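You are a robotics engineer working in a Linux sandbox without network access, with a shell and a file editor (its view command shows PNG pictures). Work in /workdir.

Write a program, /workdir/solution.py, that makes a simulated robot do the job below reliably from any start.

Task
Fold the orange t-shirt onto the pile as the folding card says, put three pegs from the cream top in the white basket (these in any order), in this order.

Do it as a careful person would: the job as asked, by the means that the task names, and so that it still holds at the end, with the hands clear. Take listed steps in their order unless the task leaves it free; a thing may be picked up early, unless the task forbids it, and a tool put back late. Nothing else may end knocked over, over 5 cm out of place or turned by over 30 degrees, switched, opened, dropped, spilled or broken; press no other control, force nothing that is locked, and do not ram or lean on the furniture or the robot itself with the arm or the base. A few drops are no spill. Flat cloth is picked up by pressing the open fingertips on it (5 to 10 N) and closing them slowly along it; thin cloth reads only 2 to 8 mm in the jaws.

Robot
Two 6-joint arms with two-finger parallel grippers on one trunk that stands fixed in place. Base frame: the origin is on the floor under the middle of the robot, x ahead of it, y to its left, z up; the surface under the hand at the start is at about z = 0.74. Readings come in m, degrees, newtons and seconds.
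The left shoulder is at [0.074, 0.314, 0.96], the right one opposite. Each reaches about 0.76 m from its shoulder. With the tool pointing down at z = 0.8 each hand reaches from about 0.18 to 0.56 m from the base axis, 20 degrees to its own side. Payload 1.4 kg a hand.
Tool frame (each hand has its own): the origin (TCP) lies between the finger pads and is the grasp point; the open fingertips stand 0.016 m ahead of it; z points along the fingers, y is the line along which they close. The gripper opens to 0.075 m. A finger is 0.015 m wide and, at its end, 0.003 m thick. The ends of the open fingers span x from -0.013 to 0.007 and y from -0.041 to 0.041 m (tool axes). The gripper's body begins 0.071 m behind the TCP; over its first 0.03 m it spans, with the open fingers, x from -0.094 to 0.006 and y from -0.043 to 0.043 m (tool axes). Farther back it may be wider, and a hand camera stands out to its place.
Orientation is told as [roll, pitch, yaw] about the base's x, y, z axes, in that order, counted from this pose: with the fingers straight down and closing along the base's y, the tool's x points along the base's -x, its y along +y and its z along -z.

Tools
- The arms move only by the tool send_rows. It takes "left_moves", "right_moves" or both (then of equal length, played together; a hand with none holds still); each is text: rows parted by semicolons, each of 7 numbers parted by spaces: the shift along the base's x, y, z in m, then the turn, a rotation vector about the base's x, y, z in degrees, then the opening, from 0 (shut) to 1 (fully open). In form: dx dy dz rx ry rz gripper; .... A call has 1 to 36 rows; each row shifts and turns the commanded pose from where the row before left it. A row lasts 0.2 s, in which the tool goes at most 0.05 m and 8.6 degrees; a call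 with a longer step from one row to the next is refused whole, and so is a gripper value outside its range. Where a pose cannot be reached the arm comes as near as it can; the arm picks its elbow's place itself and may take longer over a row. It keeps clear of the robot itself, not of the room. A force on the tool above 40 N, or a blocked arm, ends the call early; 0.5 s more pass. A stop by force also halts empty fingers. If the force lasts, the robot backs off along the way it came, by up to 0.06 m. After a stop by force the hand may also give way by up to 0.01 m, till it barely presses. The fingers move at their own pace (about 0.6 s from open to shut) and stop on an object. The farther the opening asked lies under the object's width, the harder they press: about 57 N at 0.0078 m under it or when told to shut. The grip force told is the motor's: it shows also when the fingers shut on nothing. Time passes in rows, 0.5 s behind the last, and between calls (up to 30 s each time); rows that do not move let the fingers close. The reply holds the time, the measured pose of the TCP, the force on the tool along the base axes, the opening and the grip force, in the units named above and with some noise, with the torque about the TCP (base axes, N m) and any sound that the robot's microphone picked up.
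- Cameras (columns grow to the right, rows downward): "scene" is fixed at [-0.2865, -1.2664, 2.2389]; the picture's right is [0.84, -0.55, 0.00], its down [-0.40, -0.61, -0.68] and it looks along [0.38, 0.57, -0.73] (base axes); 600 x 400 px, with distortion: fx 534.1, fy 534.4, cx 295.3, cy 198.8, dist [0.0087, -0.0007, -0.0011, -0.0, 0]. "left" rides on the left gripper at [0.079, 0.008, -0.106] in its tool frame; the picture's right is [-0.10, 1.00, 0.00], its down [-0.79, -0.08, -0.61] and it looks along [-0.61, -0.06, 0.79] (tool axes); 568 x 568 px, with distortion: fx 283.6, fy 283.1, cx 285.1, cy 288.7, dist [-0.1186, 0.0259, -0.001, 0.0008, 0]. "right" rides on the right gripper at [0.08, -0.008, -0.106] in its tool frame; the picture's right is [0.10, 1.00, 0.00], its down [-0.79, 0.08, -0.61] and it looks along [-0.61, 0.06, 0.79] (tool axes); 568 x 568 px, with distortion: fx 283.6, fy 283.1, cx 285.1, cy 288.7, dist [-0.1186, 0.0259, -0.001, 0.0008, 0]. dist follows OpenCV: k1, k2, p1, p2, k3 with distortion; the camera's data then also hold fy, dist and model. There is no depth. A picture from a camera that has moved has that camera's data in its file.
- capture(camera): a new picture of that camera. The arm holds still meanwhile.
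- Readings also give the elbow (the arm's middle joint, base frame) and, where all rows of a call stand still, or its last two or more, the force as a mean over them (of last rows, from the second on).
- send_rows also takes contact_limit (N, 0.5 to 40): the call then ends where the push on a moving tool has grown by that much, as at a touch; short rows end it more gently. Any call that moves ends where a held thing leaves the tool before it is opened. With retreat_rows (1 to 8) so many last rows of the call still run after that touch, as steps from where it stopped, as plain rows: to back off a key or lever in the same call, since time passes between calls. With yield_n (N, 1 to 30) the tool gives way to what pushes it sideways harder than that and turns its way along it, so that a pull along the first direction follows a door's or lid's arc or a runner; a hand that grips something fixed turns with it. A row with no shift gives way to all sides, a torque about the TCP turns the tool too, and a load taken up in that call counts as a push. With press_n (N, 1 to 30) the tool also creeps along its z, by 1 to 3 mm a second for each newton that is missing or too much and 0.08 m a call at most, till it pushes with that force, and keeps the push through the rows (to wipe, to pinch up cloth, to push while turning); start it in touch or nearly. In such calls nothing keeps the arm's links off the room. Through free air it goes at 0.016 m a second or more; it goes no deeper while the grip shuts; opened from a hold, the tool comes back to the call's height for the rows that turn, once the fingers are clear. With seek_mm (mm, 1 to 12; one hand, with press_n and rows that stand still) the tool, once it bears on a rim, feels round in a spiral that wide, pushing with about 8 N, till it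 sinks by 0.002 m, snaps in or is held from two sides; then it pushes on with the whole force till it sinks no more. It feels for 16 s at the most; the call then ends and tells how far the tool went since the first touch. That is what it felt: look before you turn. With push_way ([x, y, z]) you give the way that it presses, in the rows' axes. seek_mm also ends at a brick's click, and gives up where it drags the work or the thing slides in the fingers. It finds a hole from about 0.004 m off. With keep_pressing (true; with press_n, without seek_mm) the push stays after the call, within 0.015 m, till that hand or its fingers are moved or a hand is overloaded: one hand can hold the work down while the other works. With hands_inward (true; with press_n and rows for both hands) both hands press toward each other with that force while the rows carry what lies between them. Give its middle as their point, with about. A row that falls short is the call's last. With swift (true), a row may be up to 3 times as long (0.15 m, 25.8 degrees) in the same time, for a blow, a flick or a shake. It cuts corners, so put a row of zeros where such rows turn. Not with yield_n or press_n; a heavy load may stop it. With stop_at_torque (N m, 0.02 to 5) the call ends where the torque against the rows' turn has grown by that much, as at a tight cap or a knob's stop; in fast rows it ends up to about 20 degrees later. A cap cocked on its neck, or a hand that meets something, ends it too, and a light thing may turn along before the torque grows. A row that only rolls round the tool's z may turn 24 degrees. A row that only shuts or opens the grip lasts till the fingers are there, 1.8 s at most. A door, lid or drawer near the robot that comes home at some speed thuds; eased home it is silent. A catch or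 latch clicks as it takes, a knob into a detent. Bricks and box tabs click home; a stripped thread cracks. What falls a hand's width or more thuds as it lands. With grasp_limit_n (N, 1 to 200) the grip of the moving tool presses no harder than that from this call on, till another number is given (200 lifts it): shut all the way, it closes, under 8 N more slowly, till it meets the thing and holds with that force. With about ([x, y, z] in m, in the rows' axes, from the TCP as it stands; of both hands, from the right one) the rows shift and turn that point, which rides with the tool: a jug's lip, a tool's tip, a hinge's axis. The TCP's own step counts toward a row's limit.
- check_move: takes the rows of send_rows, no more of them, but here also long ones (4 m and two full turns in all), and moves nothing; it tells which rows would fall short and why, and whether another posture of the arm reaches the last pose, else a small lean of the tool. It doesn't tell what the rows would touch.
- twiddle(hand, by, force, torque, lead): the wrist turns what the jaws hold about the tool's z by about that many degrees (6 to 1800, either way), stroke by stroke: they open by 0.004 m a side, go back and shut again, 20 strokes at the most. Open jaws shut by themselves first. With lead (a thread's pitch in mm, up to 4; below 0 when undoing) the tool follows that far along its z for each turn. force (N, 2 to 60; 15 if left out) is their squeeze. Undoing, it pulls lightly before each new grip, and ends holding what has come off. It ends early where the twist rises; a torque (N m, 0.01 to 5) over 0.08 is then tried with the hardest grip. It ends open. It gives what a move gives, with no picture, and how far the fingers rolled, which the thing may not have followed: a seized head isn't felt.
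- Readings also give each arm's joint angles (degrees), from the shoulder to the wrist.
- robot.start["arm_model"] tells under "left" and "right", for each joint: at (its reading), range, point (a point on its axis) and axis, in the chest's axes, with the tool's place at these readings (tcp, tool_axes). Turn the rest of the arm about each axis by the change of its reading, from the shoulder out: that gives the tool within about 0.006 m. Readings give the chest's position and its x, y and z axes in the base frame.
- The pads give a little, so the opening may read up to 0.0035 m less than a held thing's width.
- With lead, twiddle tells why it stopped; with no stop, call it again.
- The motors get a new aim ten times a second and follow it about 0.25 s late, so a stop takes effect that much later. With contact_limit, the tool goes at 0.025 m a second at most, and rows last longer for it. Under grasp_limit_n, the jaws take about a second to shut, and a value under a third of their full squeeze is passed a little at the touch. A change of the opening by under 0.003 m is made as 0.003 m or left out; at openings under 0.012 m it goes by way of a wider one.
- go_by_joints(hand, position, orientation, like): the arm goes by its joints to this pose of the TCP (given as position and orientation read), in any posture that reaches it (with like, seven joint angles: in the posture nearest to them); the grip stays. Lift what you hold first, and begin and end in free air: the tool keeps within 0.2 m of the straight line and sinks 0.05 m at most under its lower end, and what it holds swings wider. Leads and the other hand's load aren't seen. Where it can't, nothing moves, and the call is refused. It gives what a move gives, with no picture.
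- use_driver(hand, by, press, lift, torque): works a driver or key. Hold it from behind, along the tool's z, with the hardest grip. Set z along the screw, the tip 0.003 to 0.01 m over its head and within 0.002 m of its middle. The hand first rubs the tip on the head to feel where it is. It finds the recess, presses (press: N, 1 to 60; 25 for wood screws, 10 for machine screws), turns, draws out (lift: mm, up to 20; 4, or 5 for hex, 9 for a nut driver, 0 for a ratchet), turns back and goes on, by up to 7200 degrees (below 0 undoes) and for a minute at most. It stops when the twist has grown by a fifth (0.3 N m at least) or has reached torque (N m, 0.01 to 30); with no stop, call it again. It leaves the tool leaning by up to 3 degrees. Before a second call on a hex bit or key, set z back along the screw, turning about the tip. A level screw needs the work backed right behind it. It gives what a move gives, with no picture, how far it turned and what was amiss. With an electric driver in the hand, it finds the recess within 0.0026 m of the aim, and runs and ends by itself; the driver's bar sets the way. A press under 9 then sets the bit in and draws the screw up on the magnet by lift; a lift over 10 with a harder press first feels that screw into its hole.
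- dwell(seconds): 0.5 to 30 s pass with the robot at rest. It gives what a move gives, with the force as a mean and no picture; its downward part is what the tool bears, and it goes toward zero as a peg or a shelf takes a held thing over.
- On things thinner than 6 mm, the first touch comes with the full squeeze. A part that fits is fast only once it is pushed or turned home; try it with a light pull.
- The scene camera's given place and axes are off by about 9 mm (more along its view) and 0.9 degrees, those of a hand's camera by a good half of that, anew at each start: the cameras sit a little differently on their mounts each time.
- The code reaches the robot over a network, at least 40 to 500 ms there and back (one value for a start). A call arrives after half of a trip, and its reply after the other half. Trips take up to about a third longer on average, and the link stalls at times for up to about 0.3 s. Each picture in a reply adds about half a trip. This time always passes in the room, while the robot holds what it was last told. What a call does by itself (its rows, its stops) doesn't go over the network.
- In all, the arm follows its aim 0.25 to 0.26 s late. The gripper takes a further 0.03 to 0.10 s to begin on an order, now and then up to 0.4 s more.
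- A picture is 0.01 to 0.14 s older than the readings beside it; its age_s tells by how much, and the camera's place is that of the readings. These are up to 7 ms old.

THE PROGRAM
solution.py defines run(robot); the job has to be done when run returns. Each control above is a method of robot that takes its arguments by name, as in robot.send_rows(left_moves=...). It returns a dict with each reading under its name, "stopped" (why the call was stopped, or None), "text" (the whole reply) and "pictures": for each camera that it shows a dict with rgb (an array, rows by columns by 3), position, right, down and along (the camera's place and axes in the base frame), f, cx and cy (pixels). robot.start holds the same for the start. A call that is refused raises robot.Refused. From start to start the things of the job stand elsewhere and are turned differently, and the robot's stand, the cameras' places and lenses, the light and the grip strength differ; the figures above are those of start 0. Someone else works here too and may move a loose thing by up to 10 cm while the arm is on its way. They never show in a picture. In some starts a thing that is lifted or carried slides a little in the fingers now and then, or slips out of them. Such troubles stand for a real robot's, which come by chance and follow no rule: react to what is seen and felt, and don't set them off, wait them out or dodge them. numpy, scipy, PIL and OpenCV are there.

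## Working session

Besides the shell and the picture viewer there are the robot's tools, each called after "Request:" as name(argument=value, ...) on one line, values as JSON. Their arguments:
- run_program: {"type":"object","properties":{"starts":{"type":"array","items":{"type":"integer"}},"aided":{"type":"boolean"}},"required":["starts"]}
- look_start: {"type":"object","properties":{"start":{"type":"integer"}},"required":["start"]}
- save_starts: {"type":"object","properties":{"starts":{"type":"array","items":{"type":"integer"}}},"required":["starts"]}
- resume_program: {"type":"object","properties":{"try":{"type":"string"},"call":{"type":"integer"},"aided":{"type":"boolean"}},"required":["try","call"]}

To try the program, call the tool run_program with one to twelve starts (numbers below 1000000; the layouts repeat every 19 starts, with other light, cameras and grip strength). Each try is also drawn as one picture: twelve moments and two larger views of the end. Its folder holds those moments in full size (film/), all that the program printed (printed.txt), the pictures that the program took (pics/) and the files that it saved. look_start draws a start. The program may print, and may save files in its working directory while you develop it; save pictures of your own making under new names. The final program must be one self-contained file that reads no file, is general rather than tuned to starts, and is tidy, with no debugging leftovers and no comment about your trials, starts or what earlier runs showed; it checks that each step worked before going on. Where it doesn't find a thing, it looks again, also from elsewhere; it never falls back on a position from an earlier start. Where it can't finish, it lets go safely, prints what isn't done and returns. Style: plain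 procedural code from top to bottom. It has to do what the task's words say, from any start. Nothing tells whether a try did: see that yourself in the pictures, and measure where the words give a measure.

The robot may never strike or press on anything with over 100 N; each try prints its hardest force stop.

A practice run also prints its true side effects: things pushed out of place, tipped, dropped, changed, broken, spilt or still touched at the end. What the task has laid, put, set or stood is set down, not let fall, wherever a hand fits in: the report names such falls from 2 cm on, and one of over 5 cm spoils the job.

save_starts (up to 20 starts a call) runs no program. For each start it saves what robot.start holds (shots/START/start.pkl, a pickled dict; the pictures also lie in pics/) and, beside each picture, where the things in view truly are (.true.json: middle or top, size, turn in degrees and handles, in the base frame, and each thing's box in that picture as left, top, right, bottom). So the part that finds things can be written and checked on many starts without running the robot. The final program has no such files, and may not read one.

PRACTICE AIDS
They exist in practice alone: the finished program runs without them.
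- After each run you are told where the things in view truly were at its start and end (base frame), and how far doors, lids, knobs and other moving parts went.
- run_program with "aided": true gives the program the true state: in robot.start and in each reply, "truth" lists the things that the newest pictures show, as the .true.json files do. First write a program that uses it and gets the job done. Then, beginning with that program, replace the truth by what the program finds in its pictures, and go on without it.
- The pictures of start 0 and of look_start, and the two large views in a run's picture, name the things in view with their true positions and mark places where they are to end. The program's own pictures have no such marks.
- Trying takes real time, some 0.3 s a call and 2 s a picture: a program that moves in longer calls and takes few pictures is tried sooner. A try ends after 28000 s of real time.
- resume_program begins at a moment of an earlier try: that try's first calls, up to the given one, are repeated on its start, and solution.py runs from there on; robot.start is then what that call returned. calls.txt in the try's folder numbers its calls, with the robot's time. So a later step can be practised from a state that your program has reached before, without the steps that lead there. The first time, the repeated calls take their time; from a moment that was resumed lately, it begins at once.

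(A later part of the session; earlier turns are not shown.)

```bash
cd /workdir; cat cloth.py
```

```text
# ---------------------------------------------------------------- handling cloth

def level_pinch(job, hand, xy, yaw, end):
    """Tool axes that close along a level line across yaw, leaning about that line as little as the reach allows.

    The wrist has to keep this yaw as far as the place end. Returns the lean and the axes, or None.
    """
    out, out_at_end = bearing(xy - job[hand]["base"]), bearing(end - job[hand]["base"])
    ways = [way for way in sorted((yaw, yaw + np.pi), key=lambda angle: abs(wrap(angle - out)))
            if abs(wrap(way - out_at_end)) < 1.85]
    for lean in np.arange(0, 0.73, 0.04):
        for way in ways:
            axes = tool_axes(way, lean * np.sign(np.cos(way - out)))
            if reaches(job, hand, at(xy, CLOTH), axes, 0.07) and reaches(job, hand, at(xy, CLOTH + 0.04), axes):
                return lean, axes
    return None


def lift_off(job, hands, height=0.04, grip=None):
    move(job, (0.03, {hand: within_reach(job, hand, job[hand]["goal"][0] + height * UP, job[hand]["goal"][1]) + (grip,)
                      for hand in hands}))


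def rolled(axes, inward, roll):
    """The tool's axes with the outer finger lowered, so that it reaches the table beside the cloth."""
    return turn(roll * np.cross(at(inward, 0), UP)) @ axes


def lowest_corner(axes, opening=0.0):
    """How far the lowest corner of the fingertips lies under their middle."""
    return max(0.011 * axes[2, 0], -0.007 * axes[2, 0]) + abs(axes[2, 1]) * opening / 2


def touch_down(job, places, force, floor=CLOTH, clearance=0.04):
    """Presses the fingertips down; places gives each hand (middle between the fingers, axes, opening in m)."""
    tips = {hand: at(xy, floor + lowest_corner(axes)) for hand, (xy, axes, _) in places.items()}
    move(job, (FAST, {hand: within_reach(job, hand, tips[hand] + clearance * UP, axes) + (opening / FULL_OPEN,)
                      for hand, (_, axes, opening) in places.items()}),
         (0.018, {hand: (tips[hand] + 0.018 * UP, axes, None) for hand, (_, axes, _) in places.items()}))
    say("above", *miss(job, places))
    trim(job, places)
    play(job, {hand: [(tips[hand] + z * UP, axes, opening / FULL_OPEN, share * force)
                      for z, share in ((0.011, 0), (0.005, 0), (0, 0.15), (0, 0.55), (0, 1))]
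               for hand, (_, axes, opening) in places.items()})
    say("down", *miss(job, places))


def shut(job, hands, force):
    job["reply"] = job["robot"].send_rows(**{hand + "_moves": "0 0 0 0 0 0 0" for hand in hands}, grasp_limit_n=force)
    for hand in hands:
        job[hand]["grip"] = 0.0
        if job["reply"]["stopped"]:
            take_reading(job[hand], job["reply"], hand)
            job[hand]["goal"] = true_pose(job, hand)


def holding(job, hands, least=0.0008):
    return all(job["reply"][hand + "_width"] > least for hand in hands)


def pinch(job, least, grasp, floor=CLOTH, clearance=0.04):
    """Pinches up cloth till the jaws read as wide as least asks of each hand; grasp(hand, attempt) gives a place to press.

    A closing hand slides toward the finger that bears the load, so the other finger is set lower for the next attempt.
    """
    places, tilts, empty = {}, {hand: np.zeros(3) for hand in least}, list(least)
    for attempt in range(5):
        for hand in empty:
            xy, axes, opening = grasp(hand, attempt)
            places[hand] = (xy, turn(tilts[hand]) @ axes, opening)
        touch_down(job, {hand: places[hand] for hand in empty}, PINCH_FORCE, floor, clearance)
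        before = {hand: true_pose(job, hand)[0] for hand in empty}
        shut(job, empty, 50)
        slack = [hand for hand in empty if job["reply"][hand + "_gripper_force"] < 25]
        if slack:
            shut(job, slack, 200)
        say("pinched", [job["reply"][hand + "_width"] for hand in empty], [job["reply"][hand + "_gripper_force"] for hand in empty], *miss(job, empty))
        empty = [hand for hand in empty if not holding(job, [hand], max(0.0012, least[hand] * (1 - 0.12 * attempt)))]
        if not empty:
            return places
        for hand in empty:
            line = places[hand][1][:, 1]
            tilts[hand] += np.clip(5 * (true_pose(job, hand)[0] - before[hand]) @ line, -0.06, 0.06) * np.cross(line, UP)
        play(job, {hand: [job[hand]["goal"] + (share * places[hand][2] / FULL_OPEN, 2.0) for share in (0.4, 0.8, 1.2)]
                   for hand in empty})
        lift_off(job, empty, clearance)
    raise Trouble("the fingers do not get hold of the cloth")


def let_go(job, hands, onward, opening=0.3):
    """Opens the fingers a little and strokes the cloth that they held out flat, the farther the longer onward is."""
    here = {hand: job[hand]["goal"] for hand in hands}
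    steps = ((0.001, 0.001), (0.003, 0.001), (0.005, 0.0), (0.015, 0.0), (0.028, 0.001), (0.04, 0.005), (0.048, 0.018),
             (0.048, 0.045))
    carry(job, {hand: [within_reach(job, hand, here[hand][0] + at(d * onward, z), here[hand][1], 0.4) + (opening,)
                       for d, z in steps] for hand in hands})


def feel_down(job, hand, tip, axes, grip, beyond=0.012):
    """Lowers the hand to this pose, or so much beyond it, and stops where it meets something."""
    move(job, (0.025, {hand: (tip + 0.026 * UP, axes, grip)}))
    trim(job, [hand])
    play(job, {hand: [(tip + 0.02 * UP, axes, grip)]})
    for _ in range(3):
        heights = np.arange(min(true_pose(job, hand)[0][2], tip[2] + 0.02) - 0.003, tip[2] - beyond, -0.003)
        whole = len(heights) == 0 or play(job, {hand: [(at(tip, z), axes, grip) for z in heights]}, contact_limit=6)
        say("felt", whole, (true_pose(job, hand)[0] - tip) * 1000)
        if whole or true_pose(job, hand)[0][2] < tip[2] + 0.011:
            break


def put_down(job, hand, floor):
    """Lowers what the hand may still hold toward this level, opens the fingers and rises."""
    tip, axes = job[hand]["goal"]
    if job[hand]["grip"] == 0 and holding(job, [hand]):
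        heights = np.arange(tip[2] - 0.005, floor, -0.005)
        play(job, {hand: [within_reach(job, hand, at(tip, z), axes) + (0.0,) for z in np.r_[tip[2], heights]]}, contact_limit=8)
    play(job, {hand: [job[hand]["goal"] + (0.5,)] * 3})
    lift_off(job, [hand], max(0.0, TABLE + 0.12 - job[hand]["goal"][0][2]))


def ahead(frame, u, swing=0.0):
    return np.r_[to_world(frame, [u, 0]), frame[2] + swing]


def frame_at(middle, angle, own_middle=MIDDLE):
    return np.r_[middle - own_middle[0] * heading(angle), angle]


def frames_between(first, last, own_middle=MIDDLE, lead=lambda share: share):
    """Frames that take the cloth's middle from one to the other while it turns evenly."""
    swing = wrap(last[2] - first[2])
    a, b = to_world(first, own_middle), to_world(last, own_middle)
    count = int(np.linalg.norm(b - a) / 0.02 + abs(swing) / 0.12) + 2
    return [frame_at(a + lead(share) * (b - a), first[2] + share * swing, own_middle) for share in np.linspace(0, 1, count)]


def slide(job, holds, frames, floor=CLOTH + 0.001, opening=0.008, clearance=0.04, force=SLIDE_FORCE):
    """Presses on the cloth and slides it through the frames; holds gives each hand its spot, first yaw and lean."""
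    def place(hand, frame, spot):
        _, yaw, lean = holds[hand]
        axes = turn([-SIDE[hand] * lean, 0, 0]) @ tool_axes(yaw + frame[2] - frames[0][2])
        return within_reach(job, hand, at(to_world(frame, spot), floor), axes, 0.8)

    first = {hand: place(hand, frames[0], holds[hand][0]) for hand in holds}
    touch_down(job, {hand: (tip[:2], axes, opening) for hand, (tip, axes) in first.items()}, force, floor, clearance)
    paths = {hand: [place(hand, frame, to_frame(frames[0], first[hand][0])) + (opening / FULL_OPEN, force)
                    for frame in frames[1:]] for hand in holds}
    carry(job, paths)
    say("slid", *miss(job, holds))
    if max(np.linalg.norm(shortfall(job, hand)[:2]) for hand in holds) > 0.006:
        trim(job, holds, np.array([1, 1, 0]))
        play(job, {hand: path[-1:] for hand, path in paths.items()})
        say("slid", *miss(job, holds))
    for hand in holds:
        job[hand]["goal"] = true_pose(job, hand)
    lift_off(job, holds, clearance)


# ---------------------------------------------------------------- measuring cloth

def track(views, frame, outline, sides=None, heights=(CLOTH, CLOTH)):
    """Fits the frame so that the views show these sides of the outline; also returns how many edge points agree."""
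    seen = []
    for view in views:
        points, normals = edges_on_table(view, *heights)
        rays = points - view["place"]
        seen.append((points, normals, rays, (rays ** 2).sum(1) / -rays[:, 2] / view["f"]))
    prior = np.r_[0.04, 0.04, 0.15, [0.004] * 3 * len(views)] ** -2.0
    x = np.zeros(len(prior))
    for near in (0.04, 0.03, 0.02, 0.02, 0.012, 0.008, 0.005, 0.003, 0.002):
        normal, pull, agreeing = np.diag(prior), -x * prior, 0
        for k, (points, normals, rays, pixel) in enumerate(seen):
            error, facing, gap = match_outline(frame + x[:3], outline, points, normals, sides)
            lever = points[:, :2] - frame[:2] - x[:2]
            slope = np.zeros((len(points), len(x)))
            slope[:, :3] = -np.c_[facing, lever[:, 0] * facing[:, 1] - lever[:, 1] * facing[:, 0]]
            slope[:, 3 + 3 * k:6 + 3 * k] = np.cross(rays, np.c_[facing, -(facing * rays[:, :2]).sum(1) / rays[:, 2]])
            error = error + slope[:, 3:] @ x[3:]
            weight = 1 / (1 + (gap / (near + 2 * pixel)) ** 2) ** 2 / (4 * pixel + 1.5 * near) ** 2
            normal += slope.T @ (slope * weight[:, None])
            pull -= slope.T @ (error * weight)
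            agreeing += int((gap < near + 2 * pixel).sum())
        x += np.linalg.solve(normal, pull)
    return frame + x[:3], agreeing


def find_near(job, views, frame, outline, z):
    """The frame, turned by no more than 45 degrees from this one, where the views show this outline off the pile."""
    angles = np.degrees(frame[2]) + np.arange(-45, 46, 5)
    found, seen = find_shape(views, orange_votes, outline, angles, z, to_world(job["pile"], PILE))
    say("near", seen, (found - frame) * 1000)
    if seen < 0.4:
        raise Trouble("the t-shirt does not lie as it should")
    return found


def overview(job, xy):
    """Pictures of this place from both hands."""
    views = visit(job, {hand: ([max(xy[0] - 0.03, 0.26), xy[1] + SIDE[hand] * 0.13, 0.96], 0.0, 0.04) for hand in HANDS})
    keep(*views)
    return views


def look_at(job, hand, xy, yaw=None, height=0.34):
    """A picture that shows this place clear of the fingers, from about so high over the table."""
    yaw = bearing(xy - job[hand]["base"]) if yaw is None else yaw
    for lean in np.arange(0, 1.2, 0.04):
        high = height * min(1.0, 1.25 - 0.8 * lean)
        axes = tool_axes(yaw, lean)
        tip = at(xy - high * np.tan(min(lean + 0.22, 1.0)) * heading(yaw), TABLE + high) + axes @ [-0.08, 0, 0.106 + TIP]
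        if reaches(job, hand, tip, axes, 0.08):
            break
    tip, axes = within_reach(job, hand, at(tip, max(tip[2], TABLE + 0.1)), axes)
    travel(job, {hand: (tip, axes, 1.0)})
    view = look(job, hand)
    keep(view)
    return view


def clip_outline(outline, side, limit):
    """The outline with what lies beyond v = side * limit folded away."""
    points = []
    for a, b in zip(outline, np.roll(outline, -1, 0)):
        da, db = side * a[1] - limit, side * b[1] - limit
        if da <= 0:
            points.append(a)
        if da * db < 0:
            points.append(a + (b - a) * da / (da - db))
    return np.array(points)


def sides_within(outline, side, limit):
    return np.minimum(side * outline[:, 1], side * np.roll(outline, -1, 0)[:, 1]) < limit - 1e-6


def edges_facing(views, frame, angle, heights, least):
    """The cloth's edge points, as u and v in the frame, that face the way of this angle in it."""
    seen = [edges_on_table(view, *heights) for view in views]
    return np.vstack([to_frame(frame, points[normals @ heading(frame[2] + angle) > least]) for points, normals in seen])


def fold_line(views, frame, side, along=(0.02, 0.4), heights=STRIP_HEIGHTS):
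    """How far from the frame's middle line the folded edge on this side lies, as a function of u."""
    uv = edges_facing(views, frame, side * np.pi / 2, heights, 0.85) * [1, side]
    u, v = uv[(uv[:, 0] > along[0]) & (uv[:, 0] < along[1]) & (np.abs(uv[:, 1] - HALF_WIDTH) < 0.045)].T
    if len(u) < 15:
        raise Trouble("a folded edge is not to be seen")
    line = np.array([0.0, np.median(v)])
    for near in (0.03, 0.015, 0.008, 0.005):
        line = np.polyfit(u, v, 1, w=1 / (1 + ((v - np.polyval(line, u)) / near) ** 2))
    return np.poly1d(line)


def filled(outline):
    """Points all over a shape, no more than about 3 cm apart."""
    rim = np.vstack([np.linspace(a, b, int(np.linalg.norm(b - a) / 0.03) + 2)[:-1]
                     for a, b in zip(outline, np.roll(outline, -1, 0))])
    middle = rim.mean(0)
    return np.vstack([middle + share * (rim - middle) for share in (1.0, 0.8, 0.55, 0.3)])


def clearance(things, points):
    """The least distance from these points to the things, each a frame with its half length and half width."""
    gaps = [np.abs(to_frame(frame, points)) - half for frame, half in things]
    return min([np.min(np.linalg.norm(np.maximum(gap, 0), axis=1) + np.minimum(gap.max(1), 0)) for gap in gaps] + [1.0])


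def crowding(job, things, points):
    """0 where these points lie on the table and well off the things, and growing quickly where they do not."""
    return 30 * (max(0.0, 0.02 - clearance(things, points)) + max(0.0, job["edge"] + 0.005 - points[:, 0].min()))


def strain(job, poses):
    """How far the hands have to lean and fall short for these poses."""
    worst = 0.0
    for hand, (tip, axes) in poses.items():
        place, leaned = within_reach(job, hand, tip, axes, 0.7)
        if inverse(job[hand], place, leaned)[1] < 0.07:
            return np.inf
        worst = max(worst, np.linalg.norm(turn_vector(leaned @ axes.T)) + 40 * np.linalg.norm(place - tip))
    return worst
```

```bash
cd /workdir; mkdir -p old; for f in core consts cloth see fold half xfer pegs exp dev; do cp $f.py old/${f}_024.py; done; cat core.py
```

```text
import cv2
import numpy as np
from scipy.spatial.transform import Rotation

HANDS = ("left", "right")
SIDE = {"left": 1.0, "right": -1.0}
TABLE = 0.74
CLOTH = TABLE + 0.002
TIP = 0.016
FULL_OPEN = 0.075
FAST = 0.04
DOWN = np.diag([-1.0, 1.0, -1.0])
UP = np.array([0.0, 0.0, 1.0])
JOINTS = [0, 1, 3, 4, 5, 6]
WRIST_SAG = 0.021
SQUARE_ARM = np.radians([0, 0, 90, 90, 90, 0])
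STIFFNESS = np.array([80.0, 80.0, 80.0, 10.0, 10.0, 10.0])
FRICTION = np.radians([0.2, 0.85, 0.6, 0.7, 0.4, 0.8])

# Four corners of the gripper's body and its camera, in the tool's axes, and where each meets the robot's platform.
HAND_CORNERS = np.array([[0, 0.055, -0.071], [0, -0.055, -0.071], [-0.094, 0.055, -0.071], [-0.094, -0.055, -0.071],
                         [0.079, 0, -0.106]])
PLATFORM_FRONT = np.array([0.172, 0.172, 0.172, 0.172, 0.192])
PLATFORM_TOP = np.array([0.93, 0.93, 0.93, 0.93, 0.885])

# Half the outline of the flat t-shirt: u from the hem to the collar, v from its middle line.
HALF_OUTLINE = np.array([[0.0, 0.1665], [0.261, 0.1651], [0.2446, 0.2013], [0.3407, 0.2561], [0.3974, 0.1521],
                         [0.4312, 0.066], [0.4423, 0.0527], [0.4308, 0.032], [0.4266, 0.0]])
OUTLINE = np.vstack([HALF_OUTLINE, (HALF_OUTLINE * [1, -1])[-2::-1]])


class Trouble(Exception):
    """A step could not be done."""


# ---------------------------------------------------------------- geometry

def turn(vector):
    return cv2.Rodrigues(np.asarray(vector, float))[0]


def turn_vector(matrix):
    return Rotation.from_matrix(matrix).as_rotvec()


def unit(vector):
    return np.asarray(vector, float) / max(np.linalg.norm(vector), 1e-9)


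def heading(angle):
    return np.array([np.cos(angle), np.sin(angle)])


def bearing(vector):
    return np.arctan2(vector[1], vector[0])


def wrap(angle, period=2 * np.pi):
    return (angle + period / 2) % period - period / 2


def at(xy, z):
    return np.array([xy[0], xy[1], z])


def to_world(frame, points):
    """frame is (x, y, angle) on the table."""
    c, s = heading(frame[2])
    return np.asarray(points, float) @ np.array([[c, s], [-s, c]]) + frame[:2]


def to_frame(frame, points):
    c, s = heading(frame[2])
    return (np.asarray(points, float)[..., :2] - frame[:2]) @ np.array([[c, -s], [s, c]])


def tool_axes(yaw, lean=0.0, roll=0.0):
    """Fingers down, turned by yaw, their tips swung ahead by lean and to the left by roll."""
    return turn([0, 0, yaw]) @ turn([roll, 0, 0]) @ turn([0, -lean, 0]) @ DOWN


# ---------------------------------------------------------------- the arms

def forward(arm, q):
    """TCP, tool axes, and the joints' points and axes at the joint angles q."""
    axes, shift, points, directions = np.eye(3), np.zeros(3), [], []
    for point, axis, angle in zip(arm["points"], arm["axes"], q - arm["at"]):
        points.append(axes @ point + shift)
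        directions.append(axes @ axis)
        axes = axes @ turn(axis * angle)
        shift = points[-1] - axes @ point
    return axes @ arm["tcp"] + shift, axes @ arm["tool"], np.array(points), np.array(directions)


def true_forward(arm, q):
    """As forward, from the joints' readings, with the calibrated offsets, the wrist's sag and the arm's true stand."""
    q = q + arm["offsets"]
    q[3] -= WRIST_SAG * np.sin(np.sum((q - SQUARE_ARM)[1:4]))
    tcp, tool, points, directions = forward(arm, q)
    tilt, foot = turn(arm["stand"][:3]), arm["points"][0]
    shift = foot - tilt @ foot + arm["stand"][3:]
    return tilt @ tcp + shift, tilt @ tool, points @ tilt.T + shift, directions @ tilt.T


def inverse(arm, tip, axes):
    """Joint readings that truly put the fingertips there, and how much room they leave (below 0: out of reach)."""
    tcp, tool, points, directions = arm["square"]
    untilt = turn(-arm["stand"][:3])
    tip, axes = points[0] + untilt @ (tip - arm["stand"][3:] - points[0]), untilt @ axes
    wrist0 = at(points[5], points[4][2])
    wrist = tip - TIP * axes[:, 2] - axes @ tool.T @ (tcp - wrist0)
    swing = bearing(wrist - points[0])
    m = turn([0, 0, -swing]) @ axes @ tool.T
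    pitch, side, roll = np.arctan2(m[0, 2], m[2, 2]), -np.arcsin(np.clip(m[1, 2], -1, 1)), np.arctan2(m[1, 0], m[1, 1])
    link = points[3][2] - wrist0[2]
    out = np.linalg.norm((wrist - points[0])[:2]) + link * np.sin(pitch) - (points[1][0] - points[0][0])
    rise = wrist[2] + link * np.cos(pitch) - points[1][2]
    upper, fore = points[2] - points[1], points[3] - points[2]
    a, b, span = np.linalg.norm(upper), np.linalg.norm(fore), np.hypot(out, rise)
    bend = np.arccos(np.clip((span ** 2 - a * a - b * b) / (2 * a * b), -1, 1))
    shoulder = np.arctan2(out, rise) - np.arctan2(b * np.sin(bend), a + b * np.cos(bend))
    elbow = bend - np.arctan2(fore[0], fore[2])
    change = np.array([swing * directions[0][2], shoulder, elbow, pitch + WRIST_SAG * np.sin(pitch) - shoulder - elbow,
                       side * directions[4][0], roll * directions[5][2]])
    q = SQUARE_ARM + change - arm["offsets"]
    room = min(np.min(q - arm["range"][:, 0]), np.min(arm["range"][:, 1] - q), 2.8 * (a + b - span))
    return q, room


def make_arm(start, hand):
    model, chest = start["arm_model"][hand], np.array(start["chest position"])
    arm = {"at": np.radians(model["at"])[JOINTS], "range": np.radians(model["range"])[JOINTS],
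           "points": np.array(model["point"])[JOINTS] + chest,
           "axes": np.array([unit(model["axis"][j]) for j in JOINTS]), "tcp": np.array(model["tcp"]) + chest,
           "tool": Rotation.from_matrix(np.array(model["tool_axes"]).T).as_matrix(),
           "offsets": np.zeros(6), "mount": np.zeros(6), "stand": np.zeros(6), "astray": False,
           "grip": min(1.0, start[hand + "_width"] / FULL_OPEN)}
    arm["square"] = forward(arm, SQUARE_ARM)
    arm["base"] = arm["points"][0][:2]
    take_reading(arm, start, hand)
    return arm


def take_reading(arm, reply, hand):
    """Makes the measured pose the commanded one."""
    arm.update(command=read_pose(reply, hand), aim=read_joints(reply, hand), drag=np.zeros(6), trim=np.zeros(3))


def read_pose(reply, hand):
    axes = Rotation.from_euler("xyz", reply[hand + "_orientation"], degrees=True).as_matrix() @ DOWN
    return np.array(reply[hand + "_position"]), axes


def read_joints(reply, hand):
    return np.radians(reply[hand + "_joint angles"])[JOINTS]


def true_pose(job, hand):
    """Where the fingertips and the tool's axes truly are."""
    tcp, axes = true_forward(job[hand], read_joints(job["reply"], hand))[:2]
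    return tcp + TIP * axes[:, 2], axes


def body_gap(job, hand, tip, axes):
    """How far the gripper and its camera stay in front of the robot's own platform."""
    tcp, tool = forward(job[hand], inverse(job[hand], tip, axes)[0])[:2]
    points = tcp + HAND_CORNERS @ tool.T
    return np.min(np.maximum(points[:, 0] - PLATFORM_FRONT, points[:, 2] - PLATFORM_TOP))


def reaches(job, hand, tip, axes, margin=0.04):
    return inverse(job[hand], tip, axes)[1] > margin and body_gap(job, hand, tip, axes) > 0


def command_for(arm, tip, axes, push=0.0):
    """The next pose to command so that the fingertips get there and press down with this force.

    It allows for the joints' springiness and for the friction that holds each joint back.
    """
    q = inverse(arm, tip + arm["trim"], axes)[0]
    tcp, tool, pivots, directions = forward(arm, q)
    q = q - push * np.cross(directions, tcp + TIP * tool[:, 2] - pivots)[:, 2] / STIFFNESS
    arm["drag"], arm["aim"] = np.clip(arm["drag"] + 4 * (q - arm["aim"]), -FRICTION, FRICTION), q
    return forward(arm, q + arm["drag"])[:2]


def row_text(rows):
    return "; ".join(" ".join(f"{value:.5f}" for value in row) for row in rows)


def play(job, paths, **options):
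    """Sends a row for each (fingertips, axes, opening[, push]) of each hand's path; tells whether all were run."""
    commands = {hand: [job[hand]["command"] + (job[hand]["grip"],)]
                + [command_for(job[hand], tip, axes, *push) + (grip,) for tip, axes, grip, *push in path]
                for hand, path in paths.items()}
    rows = {hand: [] for hand in paths}
    for i in range(len(next(iter(paths.values())))):
        steps = {hand: np.r_[c[i + 1][0] - c[i][0], np.degrees(turn_vector(c[i + 1][1] @ c[i][1].T))]
                 for hand, c in commands.items()}
        parts = int(max(max(np.linalg.norm(s[:3]) / 0.049, np.linalg.norm(s[3:]) / 8.5) for s in steps.values())) + 1
        for hand, step in steps.items():
            grips = np.linspace(commands[hand][i][2], commands[hand][i + 1][2], parts + 1)[1:]
            rows[hand] += [np.r_[step / parts, np.clip(grip, 0, 1)] for grip in grips]
    whole = True
    for first in range(0, len(next(iter(rows.values()))), 36):
        reply = job["robot"].send_rows(**{hand + "_moves": row_text(rows[hand][first:first + 36]) for hand in rows},
                                       **options)
        job["reply"] = reply
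        astray = "approached as far" in reply["text"]
        whole = not reply["stopped"] and not astray
        if not whole:
            break
    for hand, path in paths.items():
        arm = job[hand]
        arm["command"], arm["grip"], arm["goal"] = commands[hand][-1][:2], path[-1][2], path[-1][:2]
        if not whole:
            take_reading(arm, reply, hand)
            arm["goal"], arm["astray"] = true_pose(job, hand), arm["astray"] or astray
    return whole


def find_commands(job, hands):
    """After a call that fell short, reckons the commanded poses anew from where the hands rest in free air."""
    for hand in hands:
        arm = job[hand]
        if arm["astray"]:
            say("astray", *miss(job, [hand]))
            arm["aim"], arm["goal"], arm["astray"] = read_joints(job["reply"], hand), true_pose(job, hand), False
            arm["command"] = forward(arm, arm["aim"] + arm["drag"])[:2]


def carry(job, paths):
    """As play, but goes on from where a passing stop has left the hands."""
    for _ in range(3):
        if play(job, paths):
            return True
        if "blocked" in (job["reply"]["stopped"] or ""):
            break
        gaps = sum(np.linalg.norm([pose[0] - job[hand]["goal"][0] for pose in path], axis=1) for hand, path in paths.items())
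        paths = {hand: path[int(gaps.argmin()):] for hand, path in paths.items()}
    return False


def shortfall(job, hand):
    return job[hand]["goal"][0] - true_pose(job, hand)[0]


def trim(job, hands, weights=1.0):
    """Adds to the coming commands what the soft joints have fallen short of the goal."""
    for hand in hands:
        job[hand]["trim"] = job[hand]["trim"] + np.clip(shortfall(job, hand) * weights, -0.015, 0.015)


def between(first, second, share):
    return (first[0] + share * (second[0] - first[0]),
            turn(share * turn_vector(second[1] @ first[1].T)) @ first[1], first[2] + share * (second[2] - first[2]))


def lay_out(job, legs):
    """legs is a list of (speed in m a row, {hand: (fingertips, axes, opening)}); None keeps what was before."""
    hands = [hand for hand in HANDS if any(hand in goals for _, goals in legs)]
    now = {hand: job[hand]["goal"] + (job[hand]["grip"],) for hand in hands}
    paths = {hand: [] for hand in hands}
    for speed, goals in legs:
        then = {hand: tuple(old if new is None else new for old, new in zip(now[hand], goals.get(hand, now[hand])))
                for hand in hands}
        count = 1 + int(max(max(np.linalg.norm(then[hand][0] - now[hand][0]) / speed,
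                                np.linalg.norm(turn_vector(then[hand][1] @ now[hand][1].T)) / 0.125) for hand in hands))
        for hand in hands:
            paths[hand] += [between(now[hand], then[hand], (i + 1) / count) for i in range(count)]
        now = then
    return paths


def move(job, *legs):
    paths = lay_out(job, legs)
    for hand in paths:
        job[hand]["trim"] = np.zeros(3)
    return carry(job, paths)


# ---------------------------------------------------------------- the cameras

def as_view(job, name, picture):
    view = dict(picture, name=name)
    view["given"] = (np.array(picture["position"], float),
                     Rotation.from_matrix(np.array([picture["right"], picture["down"], picture["along"]]).T).as_matrix())
    if name in HANDS:
        tcp, axes = read_pose(job["reply"], name)
        view["q"] = read_joints(job["reply"], name)
        view["on_tool"] = (axes.T @ (view["given"][0] - tcp), axes.T @ view["given"][1])
    view["wobble"] = np.zeros(3)
    place_camera(job, view)
    return view


def place_camera(job, view):
    """Sets the view's true place and axes from the calibration."""
    if view["name"] in HANDS:
        arm = job[view["name"]]
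        tcp, tool, points, directions = true_forward(arm, view["q"])
        view["place"] = tcp + tool @ (view["on_tool"][0] + arm["mount"][3:])
        view["axes"] = turn(view["wobble"]) @ tool @ turn(arm["mount"][:3]) @ view["on_tool"][1]
        view["chain"] = (tool, points, directions)
    else:
        view["place"] = view["given"][0] + job["scene_mount"][3:]
        view["axes"] = turn(job["scene_mount"][:3]) @ view["given"][1]


def look(job, name):
    return as_view(job, name, job["robot"].capture(camera=name)["pictures"][name])


def project(view, points):
    local = (np.asarray(points, float) - view["place"]) @ view["axes"]
    depth = np.maximum(local[..., 2], 1e-3)
    x, y = local[..., 0] / depth, local[..., 1] / depth
    k1, k2, p1, p2, k3 = view.get("dist", np.zeros(5))
    r2 = np.minimum(x * x + y * y, 4.0)
    radial = 1 + r2 * (k1 + r2 * (k2 + r2 * k3))
    pixels = np.stack([view["f"] * (x * radial + 2 * p1 * x * y + p2 * (r2 + 2 * x * x)) + view["cx"],
                       view.get("fy", view["f"]) * (y * radial + p1 * (r2 + 2 * y * y) + 2 * p2 * x * y) + view["cy"]], -1)
    pixels[(local[..., 2] < 0.01) | (r2 >= 4.0)] = -1000
    return pixels


def sight_lines(view, pixels):
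    """Directions of these pixels in the camera's own axes."""
    matrix = np.array([[view["f"], 0, view["cx"]], [0, view.get("fy", view["f"]), view["cy"]], [0, 0, 1]])
    flat = cv2.undistortPointsIter(np.asarray(pixels, float).reshape(-1, 1, 2), matrix,
                                   np.array(view.get("dist", np.zeros(5)), float), None, None, (3, 20, 1e-6))[:, 0]
    return np.c_[flat, np.ones(len(flat))]


def on_level(view, lines, z):
    rays = lines @ view["axes"].T
    return view["place"] + rays * ((z - view["place"][2]) / np.minimum(rays[:, 2], -0.02))[:, None]


def grid(frame, u_range, v_range, cell):
    u, v = np.meshgrid(np.arange(*u_range, cell), np.arange(*v_range, cell), indexing="ij")
    return to_world(frame, np.stack([u, v], -1))


def sample(view, image, points, z):
    """What the image shows at these table points, taken to lie at the height z; 0 outside the picture."""
    pixels = project(view, np.dstack([points, np.full(points.shape[:2], z)])).astype(np.float32)
    return cv2.remap(image, pixels[..., 0], pixels[..., 1], cv2.INTER_LINEAR)


def smooth(view):
    if "smooth" not in view:
        view["smooth"] = cv2.GaussianBlur(view["rgb"].astype(np.float32), (0, 0), 0.7)
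    return view["smooth"]


def orange_mask(view):
    r, g, b = np.moveaxis(smooth(view), -1, 0)
    mask = (r - b > 0.40 * (r + b + 12)) & (g > 0.45 * r) & (g < 0.95 * r) & (r > 45)
    return cv2.morphologyEx(mask.astype(np.uint8), cv2.MORPH_OPEN, np.ones((3, 3), np.uint8))


def bare_mask(view):
    """Light, nearly grey pixels: the table top and the like, but not the robot's dark parts."""
    r, g, b = np.moveaxis(smooth(view), -1, 0)
    return ((np.abs(r - b) < 0.3 * (r + b)) & (g > 0.55 * np.percentile(g[::4, ::4], 85))).astype(np.uint8)


def orange_edges(view, step=3):
    """Sight lines to the places where orange cloth borders on the light table, and to points just outside them."""
    mask, image = orange_mask(view), smooth(view)
    contours = [c[::step, 0] for c in cv2.findContours(mask, cv2.RETR_LIST, cv2.CHAIN_APPROX_NONE)[0] if len(c) > 40]
    pixels = np.vstack(contours + [np.zeros((0, 2), int)])
    pixels = pixels[np.all((pixels > 6) & (pixels < np.array(mask.shape[::-1]) - 7), axis=1)]
    if len(pixels) == 0:
        return np.zeros((0, 3)), np.zeros((0, 3))
    soft = cv2.GaussianBlur(mask.astype(np.float32), (0, 0), 1.5)
    outward = -np.stack([cv2.Sobel(soft, cv2.CV_32F, *d)[pixels[:, 1], pixels[:, 0]] for d in ((1, 0), (0, 1))], 1)
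    outward /= np.linalg.norm(outward, axis=1)[:, None] + 1e-9
    across = (pixels[:, None] + outward[:, None] * np.arange(-4, 5.1, 0.5)[None, :, None]).astype(np.float32)
    profile = cv2.remap(image, across[..., 0], across[..., 1], cv2.INTER_LINEAR)
    inside, outside = profile[:, :2].mean(1), profile[:, -2:].mean(1)
    clear = (outside[:, 1] > 0.75 * inside[:, 1]) & (outside[:, 2] > inside[:, 2] + 25)
    blue = (profile[..., 2] - inside[:, 2:]) / np.maximum(outside[:, 2:] - inside[:, 2:], 1)
    edge = pixels + outward * (0.5 * np.clip(1 - blue, 0, 1).sum(1) - 4.25)[:, None]
    along = outward[:, ::-1] * [1, -1]
    return sight_lines(view, edge)[clear], sight_lines(view, edge + along)[clear]


def edges_on_table(view, low=CLOTH, high=CLOTH):
    """The cloth's edge as points with their outward normals: low where it faces the camera, else high."""
    if "edges" not in view:
        view["edges"] = orange_edges(view)
    points, beside = (on_level(view, lines, low) for lines in view["edges"])
    along = (beside - points)[:, :2]
    normals = along[:, ::-1] * [1, -1] / (np.linalg.norm(along, axis=1)[:, None] + 1e-9)
    facing = (normals * (view["place"] - points)[:, :2]).sum(1) > 0
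    return on_level(view, view["edges"][0], np.where(facing, low, high)), normals


def match_outline(frame, outline, points, normals, used=None):
    """For each edge point: its distance outside the nearest side that faces its way, that side's normal, and the gap."""
    corners = to_world(frame, outline)
    sides = np.roll(corners, -1, 0) - corners
    lengths = np.linalg.norm(sides, axis=1)
    facing = sides[:, ::-1] * [-1, 1] / lengths[:, None]
    offset = points[:, None, :2] - corners
    share = np.clip((offset * sides).sum(-1) / lengths ** 2, 0, 1)
    gap = np.linalg.norm(offset - share[..., None] * sides, axis=-1) + (normals @ facing.T < 0.75)
    if used is not None:
        gap[:, ~used] += 1
    side, each = gap.argmin(1), np.arange(len(points))
    return (offset[each, side] * facing[side]).sum(1), facing[side], gap[each, side]


def rectangle(length, width):
    return np.array([[-1, 1], [1, 1], [1, -1], [-1, -1]]) * [length / 2, width / 2]


def orange_votes(view):
    return orange_mask(view).astype(np.float32) - bare_mask(view)


def find_shape(views, votes_in, outline, angles, z, apart_from=None):
    """The frame in which this outline has most votes for it inside and most against it around, and its score up to 1."""
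    cell, origin = 0.008, np.array([-0.2, -1.3, 0.0])
    points = grid(origin, (0, 1.5), (0, 2.4), cell)
    votes = np.clip(sum(sample(view, votes_in(view), points, z) for view in views), -1, 1)
    if apart_from is not None:
        cv2.fillPoly(votes, [np.round((apart_from - origin[:2])[:, ::-1] / cell).astype(np.int32)], -1.0)
    middle, best = (outline.min(0) + outline.max(0)) / 2, (-np.inf, None)
    for angle in np.radians(angles):
        shape = np.zeros((85, 85), np.float32)
        corners = to_world(np.array([0, 0, angle]), outline - middle) / cell + 42
        cv2.fillPoly(shape, [np.round(corners[:, ::-1]).astype(np.int32)], 1.0)
        rim = cv2.dilate(shape, np.ones((7, 7), np.uint8)) - shape
        score = cv2.matchTemplate(votes, shape - rim, cv2.TM_CCORR) / (shape.sum() + rim.sum())
        i, j = np.unravel_index(score.argmax(), score.shape)
        if score[i, j] > best[0]:
            centre = origin[:2] + (np.array([i, j]) + 42) * cell
            best = (score[i, j], np.r_[centre - middle[0] * heading(angle), angle])
    return best[1], best[0]


def calibrate(job, views, shirt, touches=()):
    """Fits the shirt's frame, the joints' offsets and the cameras' mounts so that all views show the shirt's outline,
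    and so that the fingertips lie on it at the touches (hand, joint readings).

    Returns the frame and, for each view, how many edge points agree with it.
    """
    arm_spread = np.r_[np.radians([0.8, 1.2, 1.6, 2.8, 2.3, 1.8]), [0.006] * 3, [0.003] * 3,
                       0.009, 0.007, 0.0001, 0.006, 0.005, 0.004]
    spread = np.r_[0.05, 0.05, 0.1, [0.016] * 3, [0.012] * 3, arm_spread, arm_spread, [0.003] * 3 * len(views)]
    first = {"left": 9, "right": 27}
    x = np.concatenate([np.zeros(3), job["scene_mount"]] + [job[hand][key] for hand in HANDS for key in ("offsets", "mount", "stand")]
                       + [view["wobble"] for view in views])
    for scale in (40, 40, 30, 30, 20, 20, 14, 10, 7, 5, 3.5, 2.5, 2, 1.5, 1.5):
        normal, pull, agreeing = np.diag(spread ** -2.0), -x / spread ** 2, []
        frame = shirt + x[:3]
        for k, view in enumerate(views):
            place_camera(job, view)
            points, normals = edges_on_table(view)
            error, facing, gap = match_outline(frame, OUTLINE, points, normals)
            rays = points - view["place"]
            distance = np.linalg.norm(rays, axis=1)
            pixel = distance ** 2 / -rays[:, 2] / view["f"]
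            push = np.c_[facing, -(facing * rays[:, :2]).sum(1) / rays[:, 2]]
            slope = np.zeros((len(points), len(x)))
            lever = points[:, :2] - frame[:2]
            slope[:, :3] = -np.c_[facing, lever[:, 0] * facing[:, 1] - lever[:, 1] * facing[:, 0]]
            swing = np.cross(rays, push)
            if view["name"] in HANDS:
                tool, pivots, directions = view["chain"]
                by_joint = (np.cross(points[:, None] - pivots, push[:, None]) * directions).sum(-1)
                i = first[view["name"]]
                slope[:, i:i + 18] = np.c_[by_joint, swing @ tool, push @ tool, np.cross(points - pivots[0], push), push]
                slope[:, 45 + 3 * k:48 + 3 * k] = swing
            else:
                slope[:, 3:9] = np.c_[swing, push]
            near = pixel * (scale if view["name"] in HANDS else max(0.3 * scale, 1.0))
            weight = (distance < 2.5) / (1 + (gap / near) ** 2) ** 2 / (2 * pixel + 1.5 * near) ** 2
            normal += slope.T @ (slope * weight[:, None])
            pull -= slope.T @ (error * weight)
            agreeing.append(int((gap < near).sum()))
        for hand, q in touches:
            tcp, tool, pivots, directions = true_forward(job[hand], q)
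            tip, slope = tcp + TIP * tool[:, 2], np.zeros(len(x))
            slope[first[hand]:first[hand] + 18] = np.r_[np.cross(directions, tip - pivots)[:, 2], np.zeros(6),
                                                        np.cross(tip - pivots[0], UP), UP]
            normal += np.outer(slope, slope) / 0.0005 ** 2
            pull -= slope * (tip[2] - CLOTH) / 0.0005 ** 2
        x += np.linalg.solve(normal, pull)
        job["scene_mount"] = x[3:9].copy()
        for hand, i in first.items():
            job[hand]["offsets"], job[hand]["mount"], job[hand]["stand"] = x[i:i + 18].reshape(3, 6).copy()
        for k, view in enumerate(views):
            view["wobble"] = x[45 + 3 * k:48 + 3 * k].copy()
    for view in views:
        place_camera(job, view)
    for hand in HANDS:
        job[hand]["goal"] = true_pose(job, hand)
    return shirt + x[:3], agreeing


def within_reach(job, hand, tip, axes, most_lean=0.6):
    """The pose leaned away from the arm's base as far as needed, and shifted or turned if that is not enough."""
    outward = at(unit(tip[:2] - job[hand]["base"]), 0)
    for back in (0, 0.01, 0.02, 0.03, 0.045, 0.06, 0.08, 0.11, 0.15, 0.2, 0.3):
        for lean in np.arange(0, most_lean + 1e-6, 0.02):
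            place, leaned = tip - back * outward, turn(lean * np.cross(outward, UP)) @ axes
            if inverse(job[hand], place, leaned)[1] > 0.07:
                while body_gap(job, hand, place, leaned) < 0:
                    place = place + [0.002, 0, 0]
                return place, leaned
    q = np.clip(inverse(job[hand], tip, axes)[0], *(job[hand]["range"] + [0.06, -0.06]).T)
    tcp, axes = true_forward(job[hand], q)[:2]
    return tcp + TIP * axes[:, 2], axes


def travel(job, goals):
    """Swings the hands through free air to (fingertips, axes, opening), each joint turning evenly."""
    ends = {hand: np.array([inverse(job[hand], *pose[:2])[0] for pose in (job[hand]["goal"], goal)])
            for hand, goal in goals.items()}
    count = 2 + int(max(np.max(np.abs(last - first) * [12, 10, 10, 8, 8, 7]) for first, last in ends.values()))
    paths = {}
    for hand, (first, last) in ends.items():
        poses = [true_forward(job[hand], q)[:2] for q in np.linspace(first, last, count)[1:]]
        lowest = min(job[hand]["goal"][0][2], goals[hand][0][2])
        tips = [tcp + TIP * axes[:, 2] for tcp, axes in poses]
        paths[hand] = [within_reach(job, hand, at(tip, max(tip[2], lowest)), axes) + (goals[hand][2],)
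                       for tip, (_, axes) in zip(tips, poses)] + [goals[hand]]
        job[hand]["trim"] = np.zeros(3)
    if not carry(job, paths):
        return False
    find_commands(job, goals)
    return True


def visit(job, poses, grip=1.0):
    """Takes the hands to (fingertips, yaw, lean) and returns their pictures."""
    if move(job, (FAST, {hand: within_reach(job, hand, np.array(tip), tool_axes(yaw, lean)) + (grip,)
                         for hand, (tip, yaw, lean) in poses.items()}), (FAST, {})):
        find_commands(job, poses)
    return [look(job, hand) for hand in poses]


def begin(robot):
    job = {"robot": robot, "reply": robot.start, "scene_mount": np.zeros(6), "tried": []}
    for hand in HANDS:
        job[hand] = make_arm(robot.start, hand)
        job[hand]["goal"] = true_pose(job, hand)
    return job
```

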